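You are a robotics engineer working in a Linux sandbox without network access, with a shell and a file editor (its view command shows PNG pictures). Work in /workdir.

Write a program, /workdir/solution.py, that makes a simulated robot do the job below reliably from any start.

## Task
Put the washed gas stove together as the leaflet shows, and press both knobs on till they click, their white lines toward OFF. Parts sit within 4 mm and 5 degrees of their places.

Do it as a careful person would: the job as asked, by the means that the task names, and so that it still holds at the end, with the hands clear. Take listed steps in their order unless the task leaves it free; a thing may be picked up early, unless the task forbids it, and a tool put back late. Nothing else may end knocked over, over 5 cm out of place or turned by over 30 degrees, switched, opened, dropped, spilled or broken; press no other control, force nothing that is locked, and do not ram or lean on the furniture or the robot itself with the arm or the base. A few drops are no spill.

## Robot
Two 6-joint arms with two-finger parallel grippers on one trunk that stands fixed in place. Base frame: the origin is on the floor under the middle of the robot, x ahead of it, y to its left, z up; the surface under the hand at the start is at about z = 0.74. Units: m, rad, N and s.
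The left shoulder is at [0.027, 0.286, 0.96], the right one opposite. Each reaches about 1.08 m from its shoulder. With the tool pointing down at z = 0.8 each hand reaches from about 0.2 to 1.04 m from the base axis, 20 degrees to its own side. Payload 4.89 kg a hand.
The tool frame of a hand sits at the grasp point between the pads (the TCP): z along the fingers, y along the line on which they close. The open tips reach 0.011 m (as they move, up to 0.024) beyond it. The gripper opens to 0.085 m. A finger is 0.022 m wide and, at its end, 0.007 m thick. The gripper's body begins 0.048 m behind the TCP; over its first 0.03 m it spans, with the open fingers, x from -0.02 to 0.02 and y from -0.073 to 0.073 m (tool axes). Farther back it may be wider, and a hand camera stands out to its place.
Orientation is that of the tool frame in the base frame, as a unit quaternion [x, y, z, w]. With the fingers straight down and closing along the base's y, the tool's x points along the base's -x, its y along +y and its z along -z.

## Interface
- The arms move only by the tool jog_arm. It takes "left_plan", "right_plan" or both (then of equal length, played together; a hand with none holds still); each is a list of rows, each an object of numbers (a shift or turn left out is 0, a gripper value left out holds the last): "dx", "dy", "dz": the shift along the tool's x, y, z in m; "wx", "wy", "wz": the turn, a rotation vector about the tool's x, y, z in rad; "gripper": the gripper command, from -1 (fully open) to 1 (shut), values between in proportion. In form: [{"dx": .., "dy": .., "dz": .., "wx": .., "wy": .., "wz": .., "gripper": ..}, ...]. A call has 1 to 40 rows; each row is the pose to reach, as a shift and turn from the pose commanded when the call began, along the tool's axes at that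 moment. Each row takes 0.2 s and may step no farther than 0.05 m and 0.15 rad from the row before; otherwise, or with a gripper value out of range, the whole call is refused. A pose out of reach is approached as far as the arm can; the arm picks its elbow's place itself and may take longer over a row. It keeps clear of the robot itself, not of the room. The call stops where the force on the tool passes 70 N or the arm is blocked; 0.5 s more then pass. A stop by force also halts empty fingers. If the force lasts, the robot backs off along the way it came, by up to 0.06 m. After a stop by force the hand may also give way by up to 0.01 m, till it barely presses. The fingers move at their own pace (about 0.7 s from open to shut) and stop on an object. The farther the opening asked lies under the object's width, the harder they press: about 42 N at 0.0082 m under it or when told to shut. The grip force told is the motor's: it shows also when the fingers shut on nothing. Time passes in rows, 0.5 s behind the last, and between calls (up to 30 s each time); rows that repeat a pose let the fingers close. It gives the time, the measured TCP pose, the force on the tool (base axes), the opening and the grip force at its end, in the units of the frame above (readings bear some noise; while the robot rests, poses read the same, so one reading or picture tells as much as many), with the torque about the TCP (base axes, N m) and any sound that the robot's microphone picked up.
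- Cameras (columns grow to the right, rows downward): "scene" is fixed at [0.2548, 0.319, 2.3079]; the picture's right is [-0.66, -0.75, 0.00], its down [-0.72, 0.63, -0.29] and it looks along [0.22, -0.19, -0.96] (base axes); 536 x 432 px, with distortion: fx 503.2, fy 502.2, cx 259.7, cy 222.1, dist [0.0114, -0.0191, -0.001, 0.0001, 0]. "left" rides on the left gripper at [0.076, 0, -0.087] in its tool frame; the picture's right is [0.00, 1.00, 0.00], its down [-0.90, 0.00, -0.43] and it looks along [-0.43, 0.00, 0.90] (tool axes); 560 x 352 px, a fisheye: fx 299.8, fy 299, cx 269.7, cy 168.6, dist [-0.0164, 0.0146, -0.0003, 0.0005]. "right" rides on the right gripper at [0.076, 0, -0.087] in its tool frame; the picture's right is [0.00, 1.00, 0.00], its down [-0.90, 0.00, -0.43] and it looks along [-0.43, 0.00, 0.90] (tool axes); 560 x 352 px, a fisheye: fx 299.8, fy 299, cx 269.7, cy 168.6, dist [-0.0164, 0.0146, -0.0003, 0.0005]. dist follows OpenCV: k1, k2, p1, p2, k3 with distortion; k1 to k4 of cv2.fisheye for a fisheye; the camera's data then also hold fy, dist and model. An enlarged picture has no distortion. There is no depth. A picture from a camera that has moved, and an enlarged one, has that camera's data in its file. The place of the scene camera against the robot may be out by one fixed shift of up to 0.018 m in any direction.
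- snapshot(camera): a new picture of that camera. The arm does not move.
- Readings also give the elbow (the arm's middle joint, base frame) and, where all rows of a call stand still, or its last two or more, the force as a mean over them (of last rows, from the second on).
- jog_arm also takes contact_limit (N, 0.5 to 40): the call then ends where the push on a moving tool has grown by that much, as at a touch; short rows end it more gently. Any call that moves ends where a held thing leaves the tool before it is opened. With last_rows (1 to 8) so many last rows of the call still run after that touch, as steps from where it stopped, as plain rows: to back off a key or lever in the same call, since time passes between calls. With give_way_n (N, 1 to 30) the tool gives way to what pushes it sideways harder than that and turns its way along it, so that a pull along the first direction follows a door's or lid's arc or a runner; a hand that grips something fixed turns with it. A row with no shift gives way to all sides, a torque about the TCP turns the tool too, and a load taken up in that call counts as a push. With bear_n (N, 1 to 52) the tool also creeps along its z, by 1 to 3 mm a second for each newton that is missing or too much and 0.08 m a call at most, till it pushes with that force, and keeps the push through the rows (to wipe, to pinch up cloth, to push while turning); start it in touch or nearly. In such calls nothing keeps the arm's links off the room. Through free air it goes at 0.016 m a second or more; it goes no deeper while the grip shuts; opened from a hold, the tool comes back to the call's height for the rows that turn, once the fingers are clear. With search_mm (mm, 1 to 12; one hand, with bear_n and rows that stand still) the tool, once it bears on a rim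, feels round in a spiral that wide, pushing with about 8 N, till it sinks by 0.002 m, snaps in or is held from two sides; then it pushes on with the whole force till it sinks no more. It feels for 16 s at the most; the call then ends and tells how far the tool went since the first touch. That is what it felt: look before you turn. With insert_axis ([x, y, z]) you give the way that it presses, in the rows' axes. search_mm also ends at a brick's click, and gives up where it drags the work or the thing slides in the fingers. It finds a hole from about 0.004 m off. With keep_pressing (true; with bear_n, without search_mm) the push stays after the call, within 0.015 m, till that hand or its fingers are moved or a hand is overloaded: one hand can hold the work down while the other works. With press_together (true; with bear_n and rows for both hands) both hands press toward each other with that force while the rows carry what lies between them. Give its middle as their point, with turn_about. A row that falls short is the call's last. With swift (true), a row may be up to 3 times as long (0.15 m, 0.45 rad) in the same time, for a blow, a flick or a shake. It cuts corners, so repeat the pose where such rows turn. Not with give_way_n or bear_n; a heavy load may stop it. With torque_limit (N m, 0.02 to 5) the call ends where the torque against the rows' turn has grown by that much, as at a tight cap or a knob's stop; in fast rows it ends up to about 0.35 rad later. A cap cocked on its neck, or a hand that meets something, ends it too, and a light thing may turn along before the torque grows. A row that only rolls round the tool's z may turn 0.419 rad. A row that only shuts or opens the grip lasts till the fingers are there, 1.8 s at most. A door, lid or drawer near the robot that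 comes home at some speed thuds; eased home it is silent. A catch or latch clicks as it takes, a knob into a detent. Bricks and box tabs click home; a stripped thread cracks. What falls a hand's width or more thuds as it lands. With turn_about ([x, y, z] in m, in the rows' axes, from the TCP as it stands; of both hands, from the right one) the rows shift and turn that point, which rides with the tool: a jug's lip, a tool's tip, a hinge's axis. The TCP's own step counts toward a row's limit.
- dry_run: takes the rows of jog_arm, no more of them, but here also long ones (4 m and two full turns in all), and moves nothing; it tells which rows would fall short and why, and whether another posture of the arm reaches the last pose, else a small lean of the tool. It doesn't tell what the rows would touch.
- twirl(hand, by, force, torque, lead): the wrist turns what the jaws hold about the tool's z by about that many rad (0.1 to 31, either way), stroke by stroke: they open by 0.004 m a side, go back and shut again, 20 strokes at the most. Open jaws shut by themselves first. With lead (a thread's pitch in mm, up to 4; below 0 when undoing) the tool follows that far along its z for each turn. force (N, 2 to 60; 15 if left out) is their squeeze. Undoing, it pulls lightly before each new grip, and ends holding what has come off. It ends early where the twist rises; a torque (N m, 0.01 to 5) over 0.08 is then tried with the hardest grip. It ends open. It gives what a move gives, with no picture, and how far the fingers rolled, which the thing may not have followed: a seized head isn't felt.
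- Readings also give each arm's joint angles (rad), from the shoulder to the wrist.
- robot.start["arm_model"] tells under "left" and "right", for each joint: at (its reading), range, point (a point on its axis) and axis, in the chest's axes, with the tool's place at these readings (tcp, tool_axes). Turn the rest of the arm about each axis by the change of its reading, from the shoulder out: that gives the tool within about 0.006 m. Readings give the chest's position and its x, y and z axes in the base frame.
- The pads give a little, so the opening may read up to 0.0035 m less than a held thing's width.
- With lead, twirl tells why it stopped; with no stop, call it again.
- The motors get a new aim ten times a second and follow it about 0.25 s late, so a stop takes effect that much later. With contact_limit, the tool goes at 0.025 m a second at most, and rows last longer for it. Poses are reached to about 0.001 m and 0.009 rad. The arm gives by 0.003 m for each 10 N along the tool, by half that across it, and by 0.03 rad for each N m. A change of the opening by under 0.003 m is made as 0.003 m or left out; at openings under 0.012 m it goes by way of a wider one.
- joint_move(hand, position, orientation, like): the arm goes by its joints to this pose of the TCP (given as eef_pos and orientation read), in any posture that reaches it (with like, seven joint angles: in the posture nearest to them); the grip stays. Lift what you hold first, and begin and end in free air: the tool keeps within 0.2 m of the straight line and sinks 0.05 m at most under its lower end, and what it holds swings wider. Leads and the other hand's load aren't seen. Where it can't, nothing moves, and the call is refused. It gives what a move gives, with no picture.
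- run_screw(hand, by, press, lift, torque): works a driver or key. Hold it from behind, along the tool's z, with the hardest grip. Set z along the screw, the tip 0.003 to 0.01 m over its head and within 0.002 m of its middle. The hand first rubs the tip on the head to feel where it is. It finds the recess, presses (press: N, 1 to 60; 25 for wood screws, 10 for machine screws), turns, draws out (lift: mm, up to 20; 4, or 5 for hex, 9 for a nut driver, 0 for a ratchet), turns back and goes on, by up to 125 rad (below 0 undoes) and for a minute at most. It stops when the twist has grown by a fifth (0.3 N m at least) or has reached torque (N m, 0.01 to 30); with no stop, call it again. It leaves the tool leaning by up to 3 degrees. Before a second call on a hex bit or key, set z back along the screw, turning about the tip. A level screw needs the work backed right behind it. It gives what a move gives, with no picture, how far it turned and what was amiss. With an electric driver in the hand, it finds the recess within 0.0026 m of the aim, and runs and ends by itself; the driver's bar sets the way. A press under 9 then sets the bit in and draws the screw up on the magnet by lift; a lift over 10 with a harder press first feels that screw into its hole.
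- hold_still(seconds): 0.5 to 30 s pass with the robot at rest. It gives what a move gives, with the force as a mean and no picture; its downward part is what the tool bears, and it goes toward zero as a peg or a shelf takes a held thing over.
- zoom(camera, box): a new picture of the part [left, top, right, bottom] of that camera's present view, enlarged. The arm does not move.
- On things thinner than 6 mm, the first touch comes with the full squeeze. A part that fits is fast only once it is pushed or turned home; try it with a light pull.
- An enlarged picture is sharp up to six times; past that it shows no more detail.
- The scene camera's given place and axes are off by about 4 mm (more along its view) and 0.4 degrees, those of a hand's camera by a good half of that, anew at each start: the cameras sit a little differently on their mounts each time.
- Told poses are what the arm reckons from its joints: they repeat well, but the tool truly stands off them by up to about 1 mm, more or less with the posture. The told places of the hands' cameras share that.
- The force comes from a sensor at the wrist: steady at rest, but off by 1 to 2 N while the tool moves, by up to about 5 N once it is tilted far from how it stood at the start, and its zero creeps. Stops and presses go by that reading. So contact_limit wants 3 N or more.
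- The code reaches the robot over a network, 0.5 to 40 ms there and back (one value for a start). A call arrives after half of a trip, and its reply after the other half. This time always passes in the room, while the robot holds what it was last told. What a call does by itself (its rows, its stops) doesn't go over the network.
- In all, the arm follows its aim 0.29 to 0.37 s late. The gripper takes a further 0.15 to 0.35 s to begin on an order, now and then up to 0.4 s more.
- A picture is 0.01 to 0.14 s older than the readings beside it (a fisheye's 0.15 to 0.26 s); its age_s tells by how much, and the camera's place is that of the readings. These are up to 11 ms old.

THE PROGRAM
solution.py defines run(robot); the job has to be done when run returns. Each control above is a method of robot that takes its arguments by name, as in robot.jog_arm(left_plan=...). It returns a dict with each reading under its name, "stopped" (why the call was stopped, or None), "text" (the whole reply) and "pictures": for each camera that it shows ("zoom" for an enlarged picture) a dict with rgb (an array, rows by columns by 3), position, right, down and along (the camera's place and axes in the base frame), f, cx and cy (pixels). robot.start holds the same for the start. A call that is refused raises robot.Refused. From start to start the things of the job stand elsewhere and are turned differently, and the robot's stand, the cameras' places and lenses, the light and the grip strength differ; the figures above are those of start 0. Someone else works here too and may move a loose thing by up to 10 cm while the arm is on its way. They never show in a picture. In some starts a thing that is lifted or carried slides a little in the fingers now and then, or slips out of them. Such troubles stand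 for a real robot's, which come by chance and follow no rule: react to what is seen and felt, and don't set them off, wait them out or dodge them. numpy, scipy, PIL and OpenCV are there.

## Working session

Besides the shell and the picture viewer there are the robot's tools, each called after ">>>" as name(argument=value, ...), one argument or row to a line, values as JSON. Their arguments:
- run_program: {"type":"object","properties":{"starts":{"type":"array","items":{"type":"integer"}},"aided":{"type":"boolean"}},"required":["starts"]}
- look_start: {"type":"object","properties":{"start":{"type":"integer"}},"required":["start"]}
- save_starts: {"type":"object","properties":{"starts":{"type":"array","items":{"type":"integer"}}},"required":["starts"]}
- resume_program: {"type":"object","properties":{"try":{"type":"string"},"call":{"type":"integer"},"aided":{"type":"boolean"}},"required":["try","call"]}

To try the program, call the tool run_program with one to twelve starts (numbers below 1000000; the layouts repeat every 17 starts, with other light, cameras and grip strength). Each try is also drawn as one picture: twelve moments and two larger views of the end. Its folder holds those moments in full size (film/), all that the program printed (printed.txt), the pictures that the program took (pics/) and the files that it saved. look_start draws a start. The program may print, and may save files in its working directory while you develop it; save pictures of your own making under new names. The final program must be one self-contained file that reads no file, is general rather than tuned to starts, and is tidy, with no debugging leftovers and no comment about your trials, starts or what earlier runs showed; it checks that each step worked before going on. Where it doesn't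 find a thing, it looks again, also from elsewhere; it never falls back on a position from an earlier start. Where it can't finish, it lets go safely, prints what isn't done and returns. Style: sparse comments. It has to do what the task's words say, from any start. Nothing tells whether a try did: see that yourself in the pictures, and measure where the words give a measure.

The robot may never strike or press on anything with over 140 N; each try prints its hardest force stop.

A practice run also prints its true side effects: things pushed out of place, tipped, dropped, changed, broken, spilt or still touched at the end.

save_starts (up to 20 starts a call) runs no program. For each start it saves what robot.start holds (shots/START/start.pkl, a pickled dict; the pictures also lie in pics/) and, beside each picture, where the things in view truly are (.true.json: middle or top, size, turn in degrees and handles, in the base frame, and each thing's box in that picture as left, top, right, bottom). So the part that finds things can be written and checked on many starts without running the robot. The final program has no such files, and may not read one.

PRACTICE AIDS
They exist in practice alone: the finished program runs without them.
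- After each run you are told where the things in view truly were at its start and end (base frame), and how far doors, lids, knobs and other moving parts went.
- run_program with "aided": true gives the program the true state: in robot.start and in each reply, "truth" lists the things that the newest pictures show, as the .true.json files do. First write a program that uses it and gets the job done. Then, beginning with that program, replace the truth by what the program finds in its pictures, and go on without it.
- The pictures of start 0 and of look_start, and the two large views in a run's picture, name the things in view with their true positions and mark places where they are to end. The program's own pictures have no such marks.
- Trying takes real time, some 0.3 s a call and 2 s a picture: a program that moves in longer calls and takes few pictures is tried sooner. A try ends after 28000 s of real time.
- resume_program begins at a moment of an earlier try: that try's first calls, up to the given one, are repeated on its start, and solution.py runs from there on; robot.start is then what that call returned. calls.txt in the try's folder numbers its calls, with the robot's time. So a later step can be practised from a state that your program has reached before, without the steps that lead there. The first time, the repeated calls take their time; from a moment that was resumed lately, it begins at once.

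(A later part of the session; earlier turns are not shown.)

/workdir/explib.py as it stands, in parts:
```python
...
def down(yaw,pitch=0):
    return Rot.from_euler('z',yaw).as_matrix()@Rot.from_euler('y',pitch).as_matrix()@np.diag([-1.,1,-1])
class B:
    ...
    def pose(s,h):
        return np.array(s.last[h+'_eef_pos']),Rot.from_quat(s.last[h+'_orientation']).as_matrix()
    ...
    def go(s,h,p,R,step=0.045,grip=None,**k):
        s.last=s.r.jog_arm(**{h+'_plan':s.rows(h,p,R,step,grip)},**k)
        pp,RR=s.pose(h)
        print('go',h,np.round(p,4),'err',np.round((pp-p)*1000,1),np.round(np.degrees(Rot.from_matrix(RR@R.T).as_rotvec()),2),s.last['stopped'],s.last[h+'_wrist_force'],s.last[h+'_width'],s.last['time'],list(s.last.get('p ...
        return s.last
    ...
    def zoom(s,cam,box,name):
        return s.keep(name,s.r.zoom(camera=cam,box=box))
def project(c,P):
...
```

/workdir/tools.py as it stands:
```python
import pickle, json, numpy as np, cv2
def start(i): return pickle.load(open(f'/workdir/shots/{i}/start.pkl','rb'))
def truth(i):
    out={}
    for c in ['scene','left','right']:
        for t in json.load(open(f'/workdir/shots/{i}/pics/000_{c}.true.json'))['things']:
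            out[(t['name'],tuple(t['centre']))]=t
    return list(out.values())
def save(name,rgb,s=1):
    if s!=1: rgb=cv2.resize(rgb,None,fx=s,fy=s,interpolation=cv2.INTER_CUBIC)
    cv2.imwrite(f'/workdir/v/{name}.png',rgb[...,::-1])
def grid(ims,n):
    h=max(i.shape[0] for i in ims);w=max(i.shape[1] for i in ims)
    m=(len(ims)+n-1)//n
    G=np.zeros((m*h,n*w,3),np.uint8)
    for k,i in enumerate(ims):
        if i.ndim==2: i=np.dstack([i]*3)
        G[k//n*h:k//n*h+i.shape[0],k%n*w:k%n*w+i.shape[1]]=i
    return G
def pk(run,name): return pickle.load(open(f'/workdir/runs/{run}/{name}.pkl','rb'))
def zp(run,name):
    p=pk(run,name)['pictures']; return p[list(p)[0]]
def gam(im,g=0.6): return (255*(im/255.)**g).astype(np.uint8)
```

View /workdir/v/a.png

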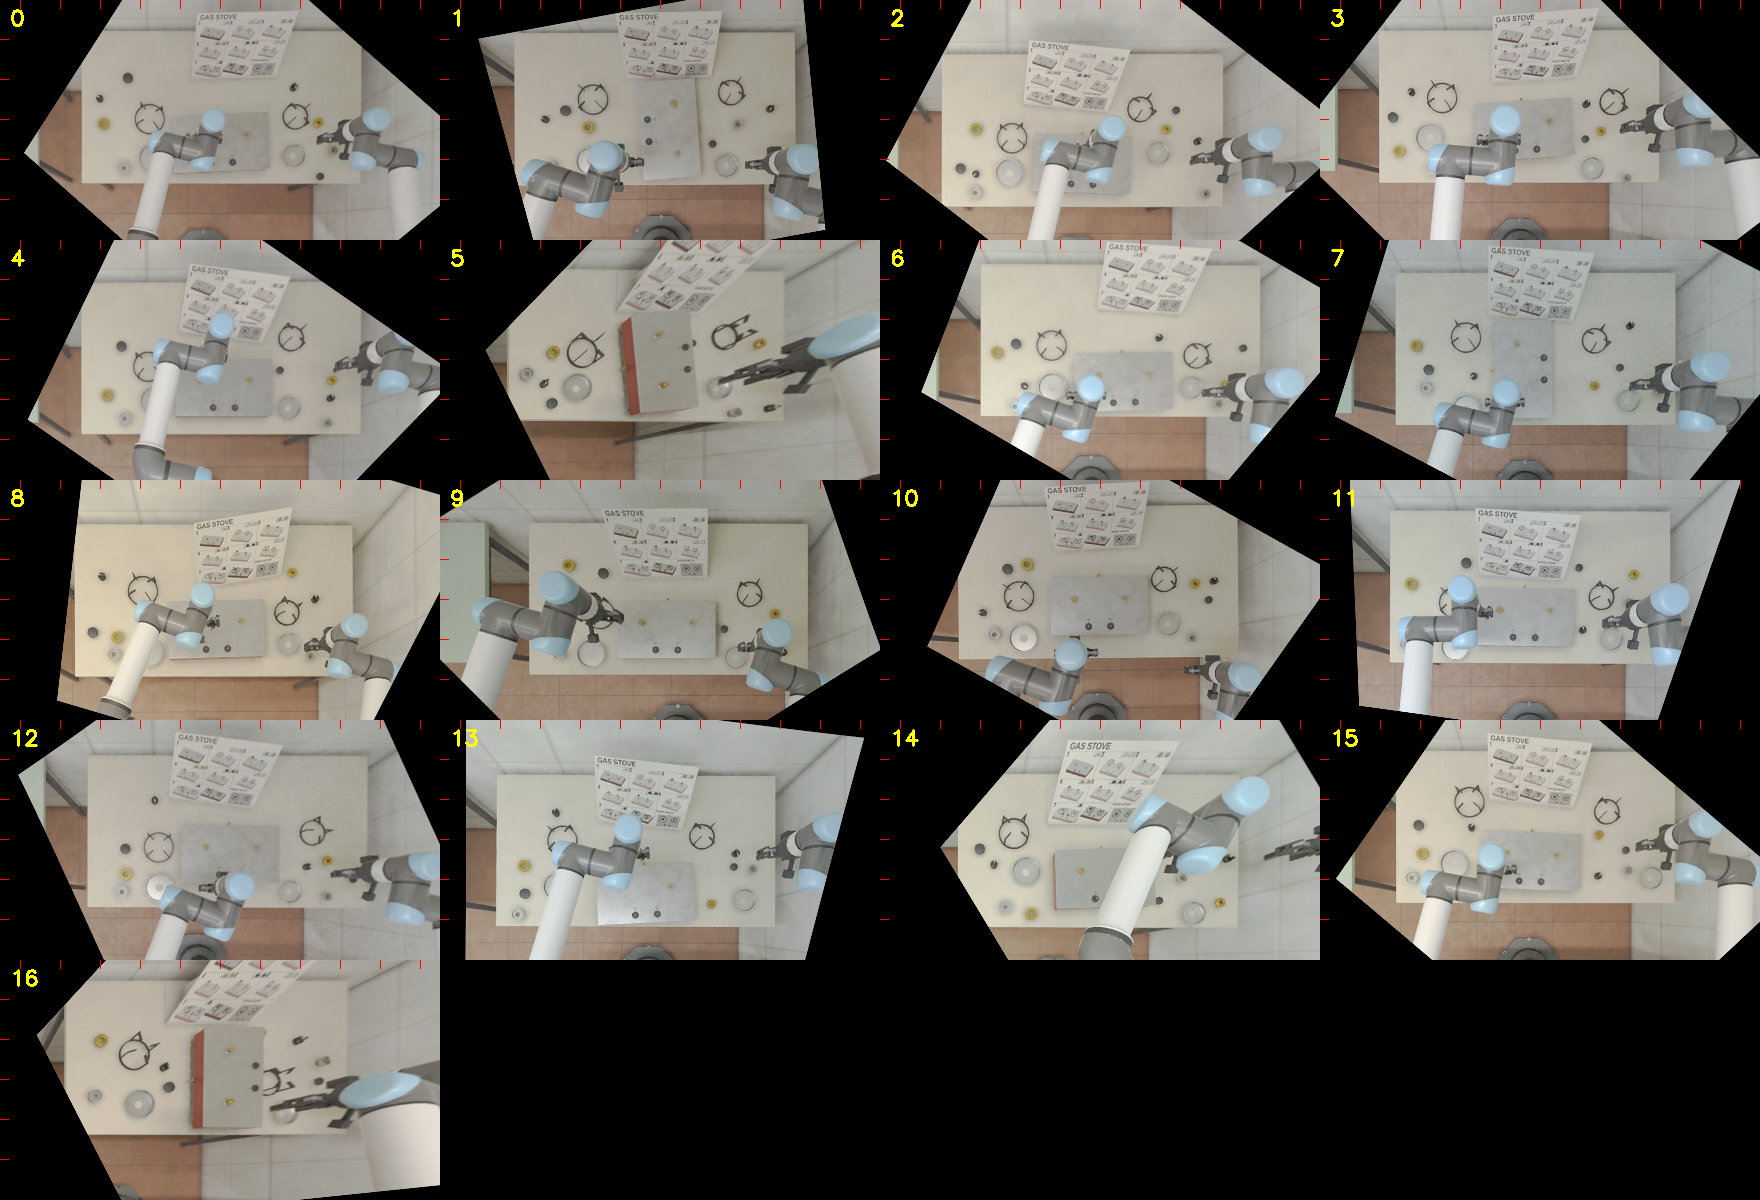

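>>> run_program(
  starts=[21],
  aided=true,
)

```text
start 21: the program ran to its end; ended at 66 s after 70 calls; force stops 0; side effects: none; picture: runs/004_start21/film.png
truly, at the start (base frame, m): gas stove middle [0.642, 0.01, 0.783], turned -90.0 degrees; large drip pan middle [0.582, 0.343, 0.748], turned 90.0 degrees; large burner base middle [0.492, 0.49, 0.753], turned -172.0 degrees; large flame ring middle [0.608, 0.576, 0.749], turned 93.0 degrees; large burner cap middle [0.854, 0.507, 0.748], turned 92.0 degrees; large pan support middle [0.754, 0.374, 0.771], turned 97.0 degrees; small drip pan middle [0.545, -0.326, 0.748], turned -52.0 degrees; small burner base middle [0.469, -0.513, 0.753], turned -177.0 degrees; small flame ring middle [0.681, -0.539, 0.749], turned 108.0 degrees; small burner cap middle [0.732, -0.282, 0.748], turned -154.0 degrees; small pan support middle [0.893, -0.34, 0.771], turned 176.0 degrees; stove knob middle [0.832, 0.188, 0.754], turned -166.0 degrees; stove knob middle [0.594, -0.535, 0.754], turned -68.0 degrees
truly, at the end (base frame, m): gas stove middle [0.642, 0.01, 0.783], turned -90.0 degrees; large drip pan middle [0.582, 0.343, 0.748], turned 90.0 degrees; large burner base middle [0.492, 0.49, 0.753], turned -172.0 degrees; large flame ring middle [0.608, 0.576, 0.749], turned 93.0 degrees; large burner cap middle [0.854, 0.507, 0.748], turned 92.0 degrees; large pan support middle [0.754, 0.374, 0.771], turned 97.0 degrees; small drip pan middle [0.545, -0.326, 0.748], turned -52.0 degrees; small burner base middle [0.469, -0.513, 0.753], turned -177.0 degrees; small flame ring middle [0.681, -0.539, 0.749], turned 108.0 degrees; small burner cap middle [0.732, -0.282, 0.748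], turned -154.0 degrees; small pan support middle [0.893, -0.34, 0.771], turned 176.0 degrees; stove knob middle [0.832, 0.188, 0.754], turned -166.0 degrees; stove knob middle [0.594, -0.535, 0.754], turned -68.0 degrees
ed pose now lies on the row's line, as far along as the tool got
   then [0.7204, 0.62, 0.7637] [0.0, -0.2, 0.5]
go left [0.72 0.62 0.85] err [-0.9  0.   0.5] [0. 0. 0.] None [0.6, -0.1, -0.4] 0.0 65.9 []
{'stopped': None, 'text': 'left hand would fall short: row 1 (row 1: joint 3 at its end (1 is at the shoulder); short by 0.065 m and 0.0 rad; no clear posture reaches the last pose from here)', 'left hand would fall short': 'row 1 (row 1: joint 3 at its end (1 is at the shoulder); short by 0.065 m and 0.0 rad; no clear posture reaches the last pose from here)', 'truth': [{'name': 'gas stove', 'centre': [0.642, 0.01, 0.783], 'size': [0.464, 0.297, 0.086], 'yaw': -90.0, 'tilt': 0, 'foot_top_z': [0.74, 0.826]}, {'name': 'large drip pan', 'centre': [0.582, 0.343, 0.748], 'size': [0.136, 0.136, 0.016], 'yaw': 90.0, 'tilt': 0, 'foot_top_z': [0.74, 0.756]}, {'name': 'large burner base', 'centre': [0.492, 0.49, 0.753], 'size': [0.06, 0.06, 0.026], 'yaw': -172.0, 'tilt': 0, 'foot_top_z': [0.74, 0.766]}, {'name': 'large flame ring', 'centre': [0.608, 0.576, 0.749], 'size': [0.06, 0.06, 0.018], 'yaw': 93.0, 'tilt': 0, 'foot_top_z': [0.74, 0.758]}, {'name': 'large burner cap', 'centre': [0.854, 0.507, 0.748], 'size': [0.052, 0.052, 0.016], 'yaw': 92.0, 'tilt': 0, 'foot_top_z': [0.74, 0.756]}, {'name': 'large pan support', 'centre': [0.754, 0.374, 0.771], 'size': [0.151, 0.151, 0.063], 'yaw': 97.0, 'tilt': 0, 'foot_top_z': [0.74, 0.803]}, {'name': 'small drip pan', 'centre': [0.545, -0.326, 0.748], 'size': [0.112, 0.112, 0.016], 'yaw': -52.0, 'tilt': 0, 'foot_top_z':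 [0.74, 0.756]}, {'name': 'small burner base', 'centre': [0.469, -0.513, 0.753], 'size': [0.046, 0.046, 0.026], 'yaw': -177.0, 'tilt': 0, 'foot_top_z': [0.74, 0.766]}, {'name': 'small flame ring', 'centre': [0.681, -0.539, 0.749], 'size': [0.046, 0.046, 0.018], 'yaw': 108.0, 'tilt': 0, 'foot_top_z': [0.74, 0.758]}, {'name': 'small burner cap', 'centre': [0.732, -0.282, 0.748], 'size': [0.038, 0.038, 0.016], 'yaw': -154.0, 'tilt': 0, 'foot_top_z': [0.74, 0.756]}, {'name': 'small pan support', 'centre': [0.893, -0.34, 0.771], 'size': [0.127, 0.127, 0.063], 'yaw': 176.0, 'tilt': 0, 'foot_top_z': [0.74, 0.803]}, {'name': 'stove knob', 'centre': [0.832, 0.188, 0.754], 'size': [0.036, 0.036, 0.029], 'yaw': -166.0, 'tilt': 0, 'foot_top_z': [0.74, 0.769]}, {'name': 'stove knob', 'centre': [0.594, -0.535, 0.754], 'size': [0.036, 0.036, 0.029], 'yaw': -68.0, 'tilt': 0, 'foot_top_z': [0.74, 0.769]}], 'pictures': {}}
```

```bash
cd /workdir; cut -c1-260 runs/004_start21/printed.txt | head -110; python3 -c "
from tools import *
r='004_start21'
save('a',grid([gam(zp(r,f'fing{g}')['rgb']) for g in [-1,0,1]],3))
"
```

```text
go left [0.72 0.62 0.85] err [-0.4  0.7  0. ] [-0.11  0.11  0.  ] None [0.3, -0.1, 0.4] 0.0851 3.4 []
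0.02 [ -3.81  -4.01 -19.22] [ 0.51 -0.29  0.42] [0.0, 1.0, 0.0, 0.0] 4.2 [0.0, 0.0, 0.5]
0.02 [ -3.23 -16.38 -11.01] [ 0.34 -0.71 -0.17] [0.0, 1.0, 0.001, 0.0] 5.0 [0.2, 0.1, 0.3]
0.02 [-14.81  10.79   8.01] [ 0.56 -0.4  -0.19] [0.0, 1.0, 0.0, 0.0] 5.8 [0.4, -0.3, 0.1]
0.005 [ 4.48 -2.21 -0.15] [ 0.47 -0.49  0.17] [0.0, 1.0, 0.0, 0.0] 6.7 [0.0, -0.3, 0.4]
0.005 [ 4.4  -0.41  2.35] [ 0.08 -0.08 -0.08] [0.0, 1.0, 0.0, 0.0] 7.5 [-0.1, -0.2, -0.4]
0.005 [ 3.79 -2.81  1.64] [ 1.18 -0.46 -0.62] [0.0, 1.0, 0.0, -0.001] 8.3 [0.3, -0.2, 0.0]
0.001 [-0.36  0.92  0.11] [ 0.85 -0.39  0.47] [0.0, 1.0, 0.0, 0.0] 9.1 [0.3, -0.1, 0.0]
0.001 [-0.88 -0.43 -0.22] [ 0.82 -0.56 -0.51] [0.0, 1.0, 0.0, 0.0] 9.9 [0.5, 0.2, 0.0]
0.001 [-0.77  0.08  0.63] [ 0.19 -0.34  0.16] [0.0, 1.0, 0.0, 0.0] 10.7 [0.4, -0.3, 0.2]
0.0004 [ 0.35 -0.17 -0.08] [-0.06 -0.17  0.14] [0.0, 1.0, 0.0, 0.0] 11.5 [0.5, -0.2, 0.1]
0.0004 [ 0.39 -0.08  0.06] [ 0.75 -0.59 -0.02] [0.0, 1.0, 0.0, 0.0] 12.3 [0.0, -0.4, -0.4]
0.0004 [-0.32  0.13 -0.21] [ 0.97 -0.71  0.19] [0.0, 1.0, 0.0, 0.0] 13.1 [0.1, -0.3, 0.1]
0.0004 [ 0.25 -0.05 -0.31] [ 0.72 -0.66  0.5 ] [0.0, 1.0, 0.0, 0.0] 13.9 [0.5, -0.2, 0.0]
0 [0. 0. 0.] [ 0.72 -0.66  0.4 ] [0.0, 1.0, 0.0, 0.0] 14.7 [0.2, -0.2, 0.0]
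0 [0. 0. 0.] [ 0.72 -0.66  0.4 ] [0.0, 1.0, 0.0, 0.0] 15.5 [0.4, -0.2, -0.3]
0 [0. 0. 0.] [ 0.72 -0.66  0.4 ] [0.0, 1.0, 0.0, 0.0] 16.3 [0.3, -0.3, -0.3]
time: 17.8
left_eef_pos: [0.7098, 0.6054, 0.8321]
left_orientation: [0.0, 1.0, 0.0, 0.0]
left_wrist_force: [0.2, -0.2, -0.2]
left_mean force: [0.2, -0.22, -0.22]
left_ft_torque: [0.01, 0.03, 0.0]
left_width: 0.0851
left_finger_force: 0.0
left_joint angles: [-0.478, 0.62, 0.0, 1.585, 2.204, 1.571, -0.478]
left_elbow: [0.282, 0.527, 1.306]
right_eef_pos: [0.6236, -0.3272, 1.1039]
right_orientation: [0.0, 1.0, 0.0, 0.0]
right_wrist_force: [0.6, -0.3, 0.0]
right_mean force: [0.59, -0.22, 0.03]
right_ft_torque: [0.04, 0.09, 0.01]
right_width: 0.0851
right_finger_force: 0.0
right_joint angles: [-0.073, 0.154, 0.0, 1.504, 1.656, 1.571, -0.075]
right_elbow: [0.125, -0.4179, 1.38]
chest position: [-0.0, 0.0, 0.9599]
chest axes: [[1.0, 0.0, 0.0], [0.0, 1.0, 0.0], [0.0, 0.0, 1.0]]
go left [0.72  0.62  0.775] err [ 0.2  0.1 -0.1] [0.   0.11 0.  ] None [0.2, -0.3, 0.2] 0.0851 18.8 []
TOUCH -1 0.0851 [0.7202, 0.62, 0.7507] [-0.1, -0.3, 0.9] stopped in row 3 (left hand): the force on the tool changed by as much as was asked; the commanded pose now lies on the row's line, as far along as the tool got 21.5
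   then [0.7201, 0.62, 0.7507] [0.3, -0.2, 0.3]
go left [0.72  0.62  0.775] err [-0.6 -0.2 -0.2] [0. 0. 0.] None [0.5, 0.0, 0.0] 0.0745 23.9 []
TOUCH -0.75 0.0745 [0.7198, 0.6201, 0.7549] [0.4, 0.1, 1.0] stopped in row 3 (left hand): the force on the tool changed by as much as was asked; the commanded pose now lies on the row's line, as far along as the tool got 26.5
   then [0.7198, 0.6201, 0.7549] [0.2, -0.1, 0.4]
go left [0.72  0.62  0.775] err [-0.3 -0.2 -0.1] [0. 0. 0.] None [0.5, -0.1, 0.1] 0.0644 28.9 []
TOUCH -0.5 0.0644 [0.7199, 0.6199, 0.7579] [0.1, 0.0, 1.5] stopped in row 3 (left hand): the force on the tool changed by as much as was asked; the commanded pose now lies on the row's line, as far along as the tool got 31.3
   then [0.7199, 0.6199, 0.7579] [-0.1, 0.3, 0.4]
go left [0.72  0.62  0.775] err [-0.3 -0.2  0. ] [0. 0. 0.] None [0.2, 0.1, -0.1] 0.0532 33.8 []
TOUCH -0.25 0.0532 [0.7201, 0.6202, 0.7603] [0.5, 0.1, 1.2] stopped in row 3 (left hand): the force on the tool changed by as much as was asked; the commanded pose now lies on the row's line, as far along as the tool got 36.1
   then [0.7201, 0.6202, 0.7603] [0.1, 0.0, 0.7]
go left [0.72  0.62  0.775] err [ 0.1  0.1 -0.3] [0.   0.11 0.  ] None [-0.2, -0.2, -0.2] 0.0428 38.5 []
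TOUCH 0 0.0428 [0.7204, 0.6201, 0.7622] [0.7, 0.0, 0.9] stopped in row 3 (left hand): the force on the tool changed by as much as was asked; the commanded pose now lies on the row's line, as far along as the tool got 40.8
   then [0.7204, 0.6201, 0.7622] [0.5, -0.1, 0.3]
go left [0.72  0.62  0.775] err [-0.6 -0.3 -0.3] [0.   0.11 0.  ] None [0.4, 0.1, 0.1] 0.0319 43.2 []
TOUCH 0.25 0.0319 [0.7197, 0.6197, 0.7632] [-0.2, -0.4, 1.6] stopped in row 3 (left hand): the force on the tool changed by as much as was asked; the commanded pose now lies on the row's line, as far along as the tool got 45.4
   then [0.7197, 0.6197, 0.7632] [-0.1, -0.2, 0.5]
go left [0.72  0.62  0.775] err [-0.3 -0.4 -0.5] [0. 0. 0.] None [0.2, 0.0, -0.1] 0.0207 47.8 []
TOUCH 0.5 0.0207 [0.7199, 0.6198, 0.7642] [0.2, 0.0, 1.1] stopped in row 3 (left hand): the force on the tool changed by as much as was asked; the commanded pose now lies on the row's line, as far along as the tool got 50.1
   then [0.7199, 0.6198, 0.7642] [0.2, 0.2, 0.7]
go left [0.72  0.62  0.775] err [-0.3 -0.1 -0.5] [0. 0. 0.] None [0.2, -0.1, -0.2] 0.0109 52.5 []
TOUCH 0.75 0.0109 [0.72, 0.6197, 0.7642] [0.2, 0.0, 0.8] stopped in row 2 (left hand): the force on the tool changed by as much as was asked; the commanded pose now lies on the row's line, as far along as the tool got 54.7
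   then [0.72, 0.6197, 0.7642] [0.3, 0.2, 0.5]
go left [0.72  0.62  0.775] err [-0.4  0.7 -0.1] [0. 0. 0.] None [-0.1, -0.1, 0.0] 0.0036 57.1 []
TOUCH 0.9 0.0036 [0.7199, 0.6207, 0.764] [0.3, -0.2, 0.9] stopped in row 2 (left hand): the force on the tool changed by as much as was asked; the commanded pose now lies on the row's line, as far along as the tool got 59.3
   then [0.7199, 0.6207, 0.764] [0.3, -0.1, 0.6]
go left [0.72  0.62  0.775] err [ 0.1 -0.2 -0.3] [0. 0. 0.] None [0.3, 0.4, -0.3] 0.0 61.7 []
TOUCH 1 0.0 [0.7204, 0.62, 0.7637] [-0.3, -0.5, 1.6] stopped in row 2 (left hand): the force on the tool changed by as much as was asked; the commanded pose now lies on the row's line, as far along as the tool got 63.9
time: 63.9
left_eef_pos: [0.7204, 0.62, 0.7637]
left_orientation: [0.0, 1.0, 0.0, 0.0]
left_wrist_force: [-0.3, -0.5, 1.6]
left_ft_torque: [0.01, 0.04, 0.0]
left_width: 0.0
left_finger_force: 33.7
left_joint angles: [-0.489, 0.747, 0.0, 1.567, 2.314, 1.571, -0.489]
left_elbow: [0.318, 0.5499, 1.2721]
right_eef_pos: [0.6236, -0.3273, 1.1039]
right_orientation: [0.0, 1.0, 0.0, 0.0]
right_wrist_force: [0.4, -0.2, 0.1]
right_ft_torque: [0.03, 0.05, 0.0]
right_width: 0.0851
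right_finger_force: 0.1
right_joint angles: [-0.073, 0.154, 0.0, 1.504, 1.656, 1.571, -0.075]
right_elbow: [0.125, -0.4179, 1.38]
left joints allow a turn about the tool's z of: [2.443, -3.491]
chest position: [-0.0, 0.0, 0.9599]
chest axes: [[1.0, 0.0, 0.0], [0.0, 1.0, 0.0], [0.0, 0.0, 1.0]]
stopped in row 2 (left hand): the force on the tool changed by as much as was asked; the commanded pose now lies on the row's line, as far along as the tool got
   then [0.7204, 0.62, 0.7637] [0.0, -0.2, 0.5]
go left [0.72 0.62 0.85] err [-0.9  0.   0.5] [0. 0. 0.] None [0.6, -0.1, -0.4] 0.0 65.9 []
{'stopped': None, 'text': 'left hand would fall short: row 1 (row 1: joint 3 at its end (1 is at the shoulder); short by 0.065 m and 0.0 rad; no clear posture reaches the last pose from here)', 'left hand would fall short': 'row 1 (row 1: joint 3 at its end (1
```

View /workdir/v/a.png

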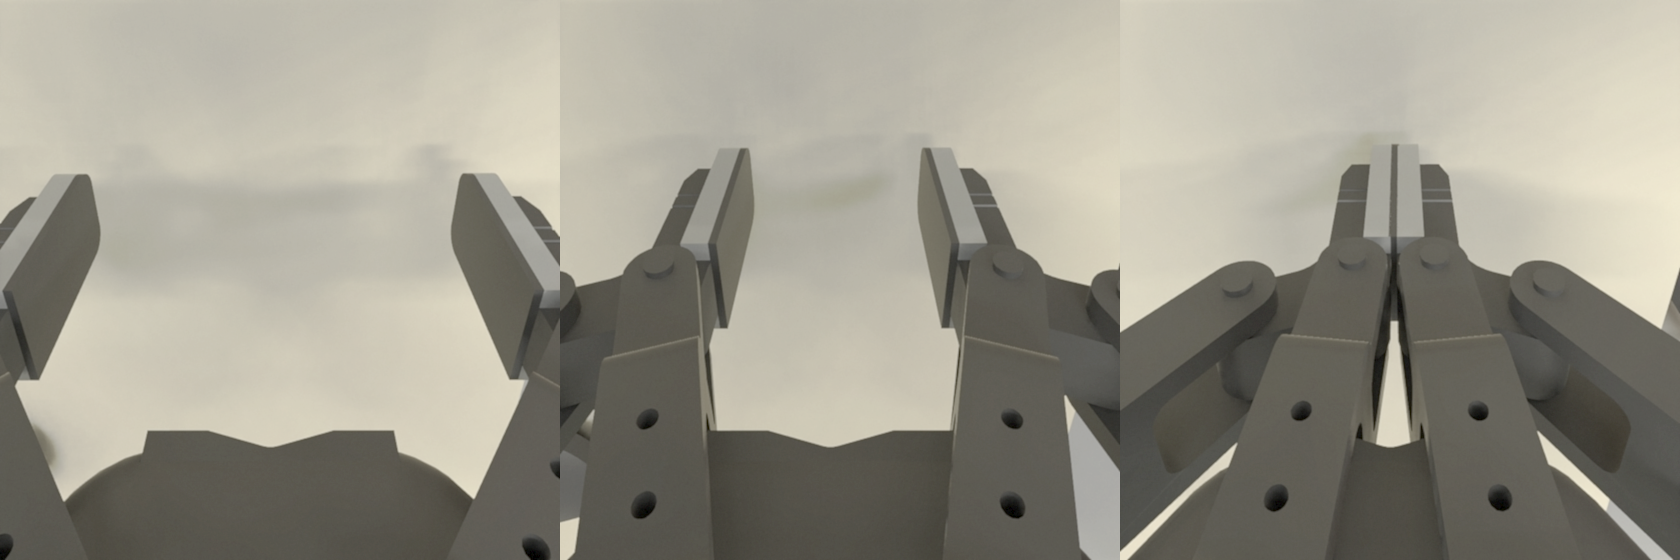

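```bash
cd /workdir; cat >> explib.py <<'E'
def tip(w): return 0.0107+np.sqrt(0.0567**2-(w/2-0.0055)**2)-0.043
def gcmd(w): return float(np.clip(1-2*w/0.0853,-1,1))
def jog(b,h,rows,**k):
    b.last=b.r.jog_arm(**{h+'_plan':rows},**k); return b.last
E
cat explib.py > solution.py; cat >> solution.py <<'E'
def run(robot):
    b=B(robot)
    T={t['name']+('L' if t['centre'][1]>0 else 'R'):t for t in robot.start['truth']}
    b.go('left',[0.5,0.5,1.05],down(0)); b.go('right',[0.5,-0.5,1.05],down(0))
    for k,t in T.items():
        if 'gas' in k or 'leaf' in k or k=='stove knobR': continue
        h='left' if k[-1]=='L' else 'right'
        nm=k.replace(' ','_')
        c=np.array(t['centre']); d=t['size'][0]; yaw=0
        if 'drip' in k:
            P=c+[0,d/2-0.003,0]; w=0.002; z=0.7435; op=0.02
        elif 'support' in k:
            yaw=np.radians((t['yaw']+45+90)%90)+np.pi/2*0
            if yaw>np.pi/4: yaw-=np.pi/2
            P=c-(d/2-0.025)*np.array([np.cos(yaw),np.sin(yaw),0]); w=0.005; z=0.785; op=0.025
        else:
            P=c.copy(); w=d; op=d+0.016
            z={'base':0.757,'ring':0.749,'cap':0.747,'knob':0.748}[k[:-1].split()[-1]]
        P[2]=z+tip(w)
        b.go(h,P+[0,0,0.12],down(yaw),grip=gcmd(op))
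        b.go(h,P+[0,0,0.02],down(yaw))
        b.go(h,P,down(yaw),step=0.01,contact_limit=5)
        jog(b,h,[dict(gripper=1)])
        print('GRIP',k,b.last[h+'_width'],b.last[h+'_finger_force'],b.last[h+'_wrist_force'])
        b.go(h,P+[0,0,0.15],down(yaw))
        r=robot.hold_still(seconds=1); print('HELD',r[h+'_mean force'],r[h+'_ft_torque'],r[h+'_width'],[ (x['centre'],x['tilt']) for x in r['truth'] if x['name']==t['name']])
        b.zoom(h,[120,40,420,340],nm+'_hand')
        b.go(h,[0.6,0.2*np.sign(c[1]),1.2],down(0))
        sc=robot.start['pictures']['scene']
        Q=sc['position']+0.5*sc['along']
        for j,pit in enumerate([-np.pi/2-0.14,-2.6]):
            R=down(0,pit)
            off=down(yaw).T@(c-P)
            b.go(h,Q-R@off,R)
            p,R=b.pose(h)
            u=project(sc,p+R@off); w2=max(45,d*0.65*1000)
            b.zoom('scene',[int(u[0]-w2),int(u[1]-w2),int(u[0]+w2),int(u[1]+w2)],nm+f'_s{j}')
        b.go(h,[0.6,0.2*np.sign(c[1]),1.2],down(0))
        b.go(h,P+[0,0,0.12],down(yaw))
        b.go(h,P+[0,0,0.01],down(yaw))
        b.go(h,P-[0,0,0.003],down(yaw),contact_limit=4)
        jog(b,h,[dict(gripper=gcmd(op))])
        b.go(h,P+[0,0,0.15],down(yaw))
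        b.go(h,[0.5,0.5*np.sign(c[1]),1.05],down(0))
E
```

```text
(no output)
```

>>> run_program(
  starts=[1],
  aided=true,
)

```text
start 1: the program ran to its end; ended at 358 s after 211 calls; force stops 1, the hardest at 70 N; side effects: none; picture: runs/005_start1/film.png
truly, at the start (base frame, m): gas stove middle [0.734, -0.068, 0.783], turned -176.0 degrees; large drip pan middle [0.589, 0.332, 0.748], turned -110.0 degrees; large burner base middle [0.562, 0.523, 0.753], turned 177.0 degrees; large flame ring middle [0.755, 0.341, 0.749], turned 149.0 degrees; large burner cap middle [0.838, 0.453, 0.748], turned 149.0 degrees; large pan support middle [0.895, 0.319, 0.771], turned -89.0 degrees; small drip pan middle [0.563, -0.34, 0.748], turned 82.0 degrees; small burner base middle [0.766, -0.395, 0.753], turned 117.0 degrees; small flame ring middle [0.548, -0.602, 0.749], turned 66.0 degrees; small burner cap middle [0.67, -0.272, 0.748], turned -10.0 degrees; small pan support middle [0.926, -0.365, 0.771], turned 103.0 degrees; stove knob middle [0.796, 0.553, 0.754], turned -22.0 degrees; stove knob middle [0.844, -0.559, 0.754], turned 45.0 degrees
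truly, at the end (base frame, m): gas stove middle [0.734, -0.068, 0.783], turned -176.0 degrees; large drip pan middle [0.59, 0.332, 0.748], turned -109.0 degrees; large burner base middle [0.562, 0.523, 0.753], turned 177.0 degrees; large flame ring middle [0.755, 0.341, 0.749], turned 149.0 degrees; large burner cap middle [0.838, 0.453, 0.748], turned 149.0 degrees; large pan support middle [0.886, 0.328, 0.771], turned -88.0 degrees; small drip pan middle [0.563, -0.339, 0.748], turned 80.0 degrees; small burner base middle [0.825, -0.381, 0.753], turned 93.0 degrees; small flame ring middle [0.548, -0.602, 0.749], turned 68.0 degrees; small burner cap middle [0.668, -0.255, 0.748], turned -11.0 degrees; small pan support middle [0.925, -0.361, 0.771], turned 103.0 degrees; stove knob middle [0.795, 0.553, 0.754], turned -34.0 degrees; stove knob middle [0.844, -0.559, 0.754], turned 45.0 degrees
2  1.2] err [-0.5  0.6  0.4] [0.11 0.23 0.23] None [-0.4, 0.4, -2.9] 0.0047 314.9 []
go right [ 0.8934 -0.3446  0.9293] err [ 0.4 -1.3 -1. ] [ 0.08 -0.14 -0.16] None [-0.2, 0.5, -2.9] 0.0047 317.6 []
go right [ 0.8934 -0.3446  0.8193] err [-0.7 -0.1  1.4] [ 0.19 -0.17 -0.16] None [-0.2, 0.2, -2.4] 0.0047 318.8 []
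go right [ 0.8934 -0.3446  0.8063] err [-0.4 -0.5 12.4] [ 0.08 -0.14 -0.16] stopped in row 1 (right hand): the force on the tool changed by as much as was asked; the commanded pose now lies on the row's line, as far along as the tool got [-0.2, 0.3, -2.3] 0.0047 319.8 []
go right [ 0.8934 -0.3446  0.9593] err [-0.2  0.5  0.3] [-0.08  0.14  0.31] None [0.2, 0.7, -0.9] 0.0247 322.4 []
go right [ 0.5  -0.5   1.05] err [1.1 2.4 0.6] [ 0.    0.23 -0.46] None [-0.1, 0.0, -0.6] 0.0247 325.8 []
go left [0.796 0.553 0.891] err [ 0.1 -0.2  0.3] [-0.11  0.34 -0.11] None [0.3, -0.7, 0.3] 0.052 328.0 []
go left [0.796 0.553 0.791] err [ 0.4  0.  -0.2] [-0.11 -0.23 -0.11] None [0.2, -0.2, 0.3] 0.052 329.2 []
go left [0.796 0.553 0.771] err [ 0.   0.5 -0.3] [ 0.34 -0.23  0.34] None [0.4, -0.6, 0.2] 0.052 330.6 []
GRIP stove knobL 0.0359 49.1 [0.4, -0.6, 0.5]
go left [0.796 0.553 0.921] err [ 0.4  0.5 -0.2] [-0.23  0.   -0.23] None [0.5, -0.4, -0.4] 0.0356 333.2 []
HELD [0.56, -0.4, -0.21] [0.05, 0.08, -0.03] 0.0356 [([0.796, 0.554, 0.905], 0), ([0.844, -0.559, 0.754], 0)]
go left [0.6 0.2 1.2] err [ 0.5 -1.1  0.1] [0.   0.23 0.34] None [0.4, -0.1, -0.3] 0.0356 337.6 []
go left [ 0.5501 -0.0192  1.5001] err [-2.5  0.7  0.6] [-0.05 -0.17 -0.41] None [0.2, -0.9, -0.2] 0.0356 340.8 []
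go left [ 0.5582 -0.0192  1.4879] err [ 1.2 -0.9 -0.3] [-0.14 -0.18 -0.08] None [1.2, 0.1, 1.7] 0.0356 342.8 []
go left [0.6 0.2 1.2] err [-2.5  1.7  0.8] [0.34 0.23 0.23] None [0.2, -0.6, 0.1] 0.0356 347.2 []
go left [0.796 0.553 0.891] err [ 0.4  0.2 -0.4] [-0.23 -0.23  0.23] None [0.3, -0.8, 0.0] 0.0351 350.2 []
go left [0.796 0.553 0.781] err [-0.3 -0.2  0.4] [ 0.34  0.11 -0.34] None [0.2, -0.9, 0.4] 0.0351 351.4 []
go left [0.796 0.553 0.768] err [ 0.  -0.1  4.3] [-0.11  0.11  0.11] stopped in row 1 (left hand): the force on the tool changed by as much as was asked; the commanded pose now lies on the row's line, as far along as the tool got [0.0, -1.0, 1.2] 0.0351 352.7 []
go left [0.796 0.553 0.921] err [-0.2  0.   0.2] [-0.11  0.    0.11] None [1.0, -0.3, -0.9] 0.052 355.5 []
go left [0.5  0.5  1.05] err [ 0.2  0.7 -1. ] [ 0.34 -0.11 -0.34] None [0.9, -0.4, -0.2] 0.052 357.8 []
```

```bash
cd /workdir; grep -E "GRIP|HELD|stopped" runs/005_start1/printed.txt | sed 's/the force on the tool changed by as much as was asked; the commanded pose now lies on the row.s line, as far along as the tool got/TOUCH/' | cut -c1-300; python3 -c "
from tools import *
import os
r='005_start1'
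names=['large_drip_panL','large_burner_baseL','large_flame_ringL','large_burner_capL','large_pan_supportL','stove_knobL']
save('a',grid([cv2.resize(gam(zp(r,n+s)['rgb']),(400,400)) for s in ['_s0','_s1'] for n in names]+[cv2.resize(gam(zp(r,n+'_hand')['rgb']),(400,400)) for n in names],6))
"
```

```text
GRIP large drip panL 0.006 47.9 [-0.2, -0.1, 3.3]
HELD [-0.24, -0.13, -1.21] [0.09, -0.06, 0.0] 0.0039 [([0.59, 0.332, 0.882], 13)]
go left [0.589  0.397  0.7647] err [0.1 0.2 4.1] [-0.92  0.    0.11] stopped in row 1 (left hand): TOUCH [-0.2, -0.2, 3.5] 0.006 29.5 []
GRIP large burner baseL 0.0601 48.2 [0.0, 0.1, 0.6]
HELD [0.06, -0.46, -1.08] [0.08, 0.01, -0.02] 0.0601 [([0.562, 0.524, 0.903], 0)]
go left [0.562  0.523  0.7728] err [0.  0.  2.8] [0.23 0.11 0.  ] stopped in row 1 (left hand): TOUCH [0.0, 0.1, 1.0] 0.0601 60.9 []
GRIP large flame ringL 0.0601 48.5 [-0.9, -0.5, 3.2]
HELD [-0.03, -0.33, -1.25] [0.07, -0.01, -0.02] 0.0601 [([0.755, 0.34, 0.898], 0)]
go left [0.755  0.341  0.7648] err [-0.8 -0.5  2.7] [ 0.   -0.11  0.11] stopped in row 1 (left hand): TOUCH [0.3, -0.5, 0.6] 0.0601 93.7 []
GRIP large burner capL 0.0512 47.5 [0.2, 0.0, 0.3]
HELD [0.0, -0.21, -1.05] [0.03, 0.01, -0.01] 0.0512 [([0.838, 0.453, 0.898], 1)]
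go left [0.838  0.453  0.7646] err [ 0.3 -0.1  3. ] [-0.11  0.11  0.23] stopped in row 1 (left hand): TOUCH [0.2, 0.3, 0.9] 0.0512 126.3 []
GRIP large pan supportL 0.0047 46.3 [-0.2, 0.2, 0.3]
go left [0.8587 0.3541 0.9593] err [1.1 0.7 0.1] [ 0.    0.   -0.05] stopped in row 4 (left hand): the held thing left the tool; the commanded pose is now the measured one [0.1, 0.0, -0.5] 0.0 141.0 []
HELD [0.19, -0.15, -0.1] [0.01, 0.01, -0.02] 0.0 [([0.886, 0.328, 0.771], 0)]
go left [0.8587 0.3541 0.8193] err [ 0.2 -0.8  8.1] [-0.23  0.34 -0.05] stopped in row 3 (left hand): the force on the tool passed its limit at 70 N (the readings are from after the stop); the commanded pose is now the measured one [0.0, -0.3, 0.2] 0.0 158.8 []
go left [0.8587 0.3541 0.8063] err [ 0.2 -0.8 20.9] [-0.34  0.38 -0.05] stopped in row 1 (left hand): TOUCH [0.1, -0.3, 0.5] 0.0 159.8 []
GRIP small drip panR 0.0052 46.5 [0.7, 0.4, 3.9]
HELD [-0.06, 0.21, -1.4] [0.01, 0.0, -0.03] 0.0031 [([0.562, -0.339, 0.884], 14)]
go right [ 0.563  -0.287   0.7647] err [0.6 0.4 4.1] [-0.8  -0.23  0.  ] stopped in row 1 (right hand): TOUCH [0.0, 1.2, 3.7] 0.0052 190.6 []
GRIP small burner baseR 0.046 48.5 [0.0, 0.4, -0.2]
go right [ 0.766  -0.395   0.9286] err [ 0.5  0.1 -0.4] [-0.23  0.46  0.  ] stopped in row 4 (right hand): the held thing left the tool; the commanded pose is now the measured one [0.1, 0.4, -0.4] 0.0281 205.4 []
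HELD [0.11, 0.78, -0.13] [-0.09, 0.03, -0.02] 0.0 [([0.825, -0.381, 0.753], 180)]
GRIP small flame ringR 0.0455 47.3 [0.0, -0.1, 0.0]
HELD [-0.24, 0.66, -1.2] [-0.07, -0.05, -0.02] 0.0455 [([0.547, -0.602, 0.899], 0)]
go right [ 0.548  -0.602   0.7676] err [-0.1 -0.4  3.3] [ 0.23  0.34 -0.11] stopped in row 1 (right hand): TOUCH [0.1, 0.2, 0.5] 0.0455 256.3 []
GRIP small burner capR 0.0372 48.9 [-0.3, 0.4, 0.0]
go right [ 0.67   -0.272   0.9198] err [0.8 0.6 0.3] [-0.23  0.34 -0.23] stopped in row 4 (right hand): the held thing left the tool; the commanded pose is now the measured one [-0.1, 0.5, -0.5] 0.0 268.2 []
HELD [-0.12, 0.41, -0.44] [-0.04, -0.04, -0.03] 0.0 [([0.668, -0.265, 0.748], 0)]
go right [ 0.67   -0.272   0.7668] err [ 0.4 -0.7 13.1] [-0.11  0.11 -0.11] stopped in row 1 (right hand): TOUCH [-0.3, 0.5, 0.5] 0.0 286.2 []
GRIP small pan supportR 0.0047 46.4 [-0.7, 0.5, 0.0]
HELD [0.08, 0.35, -2.91] [0.0, 0.11, -0.01] 0.0047 [([0.927, -0.365, 0.921], 0)]
go right [ 0.8934 -0.3446  0.8063] err [-0.4 -0.5 12.4] [ 0.08 -0.14 -0.16] stopped in row 1 (right hand): TOUCH [-0.2, 0.3, -2.3] 0.0047 319.8 []
GRIP stove knobL 0.0359 49.1 [0.4, -0.6, 0.5]
HELD [0.56, -0.4, -0.21] [0.05, 0.08, -0.03] 0.0356 [([0.796, 0.554, 0.905], 0), ([0.844, -0.559, 0.754], 0)]
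go left [0.796 0.553 0.768] err [ 0.  -0.1  4.3] [-0.11  0.11  0.11] stopped in row 1 (left hand): TOUCH [0.0, -1.0, 1.2] 0.0351 352.7 []
```

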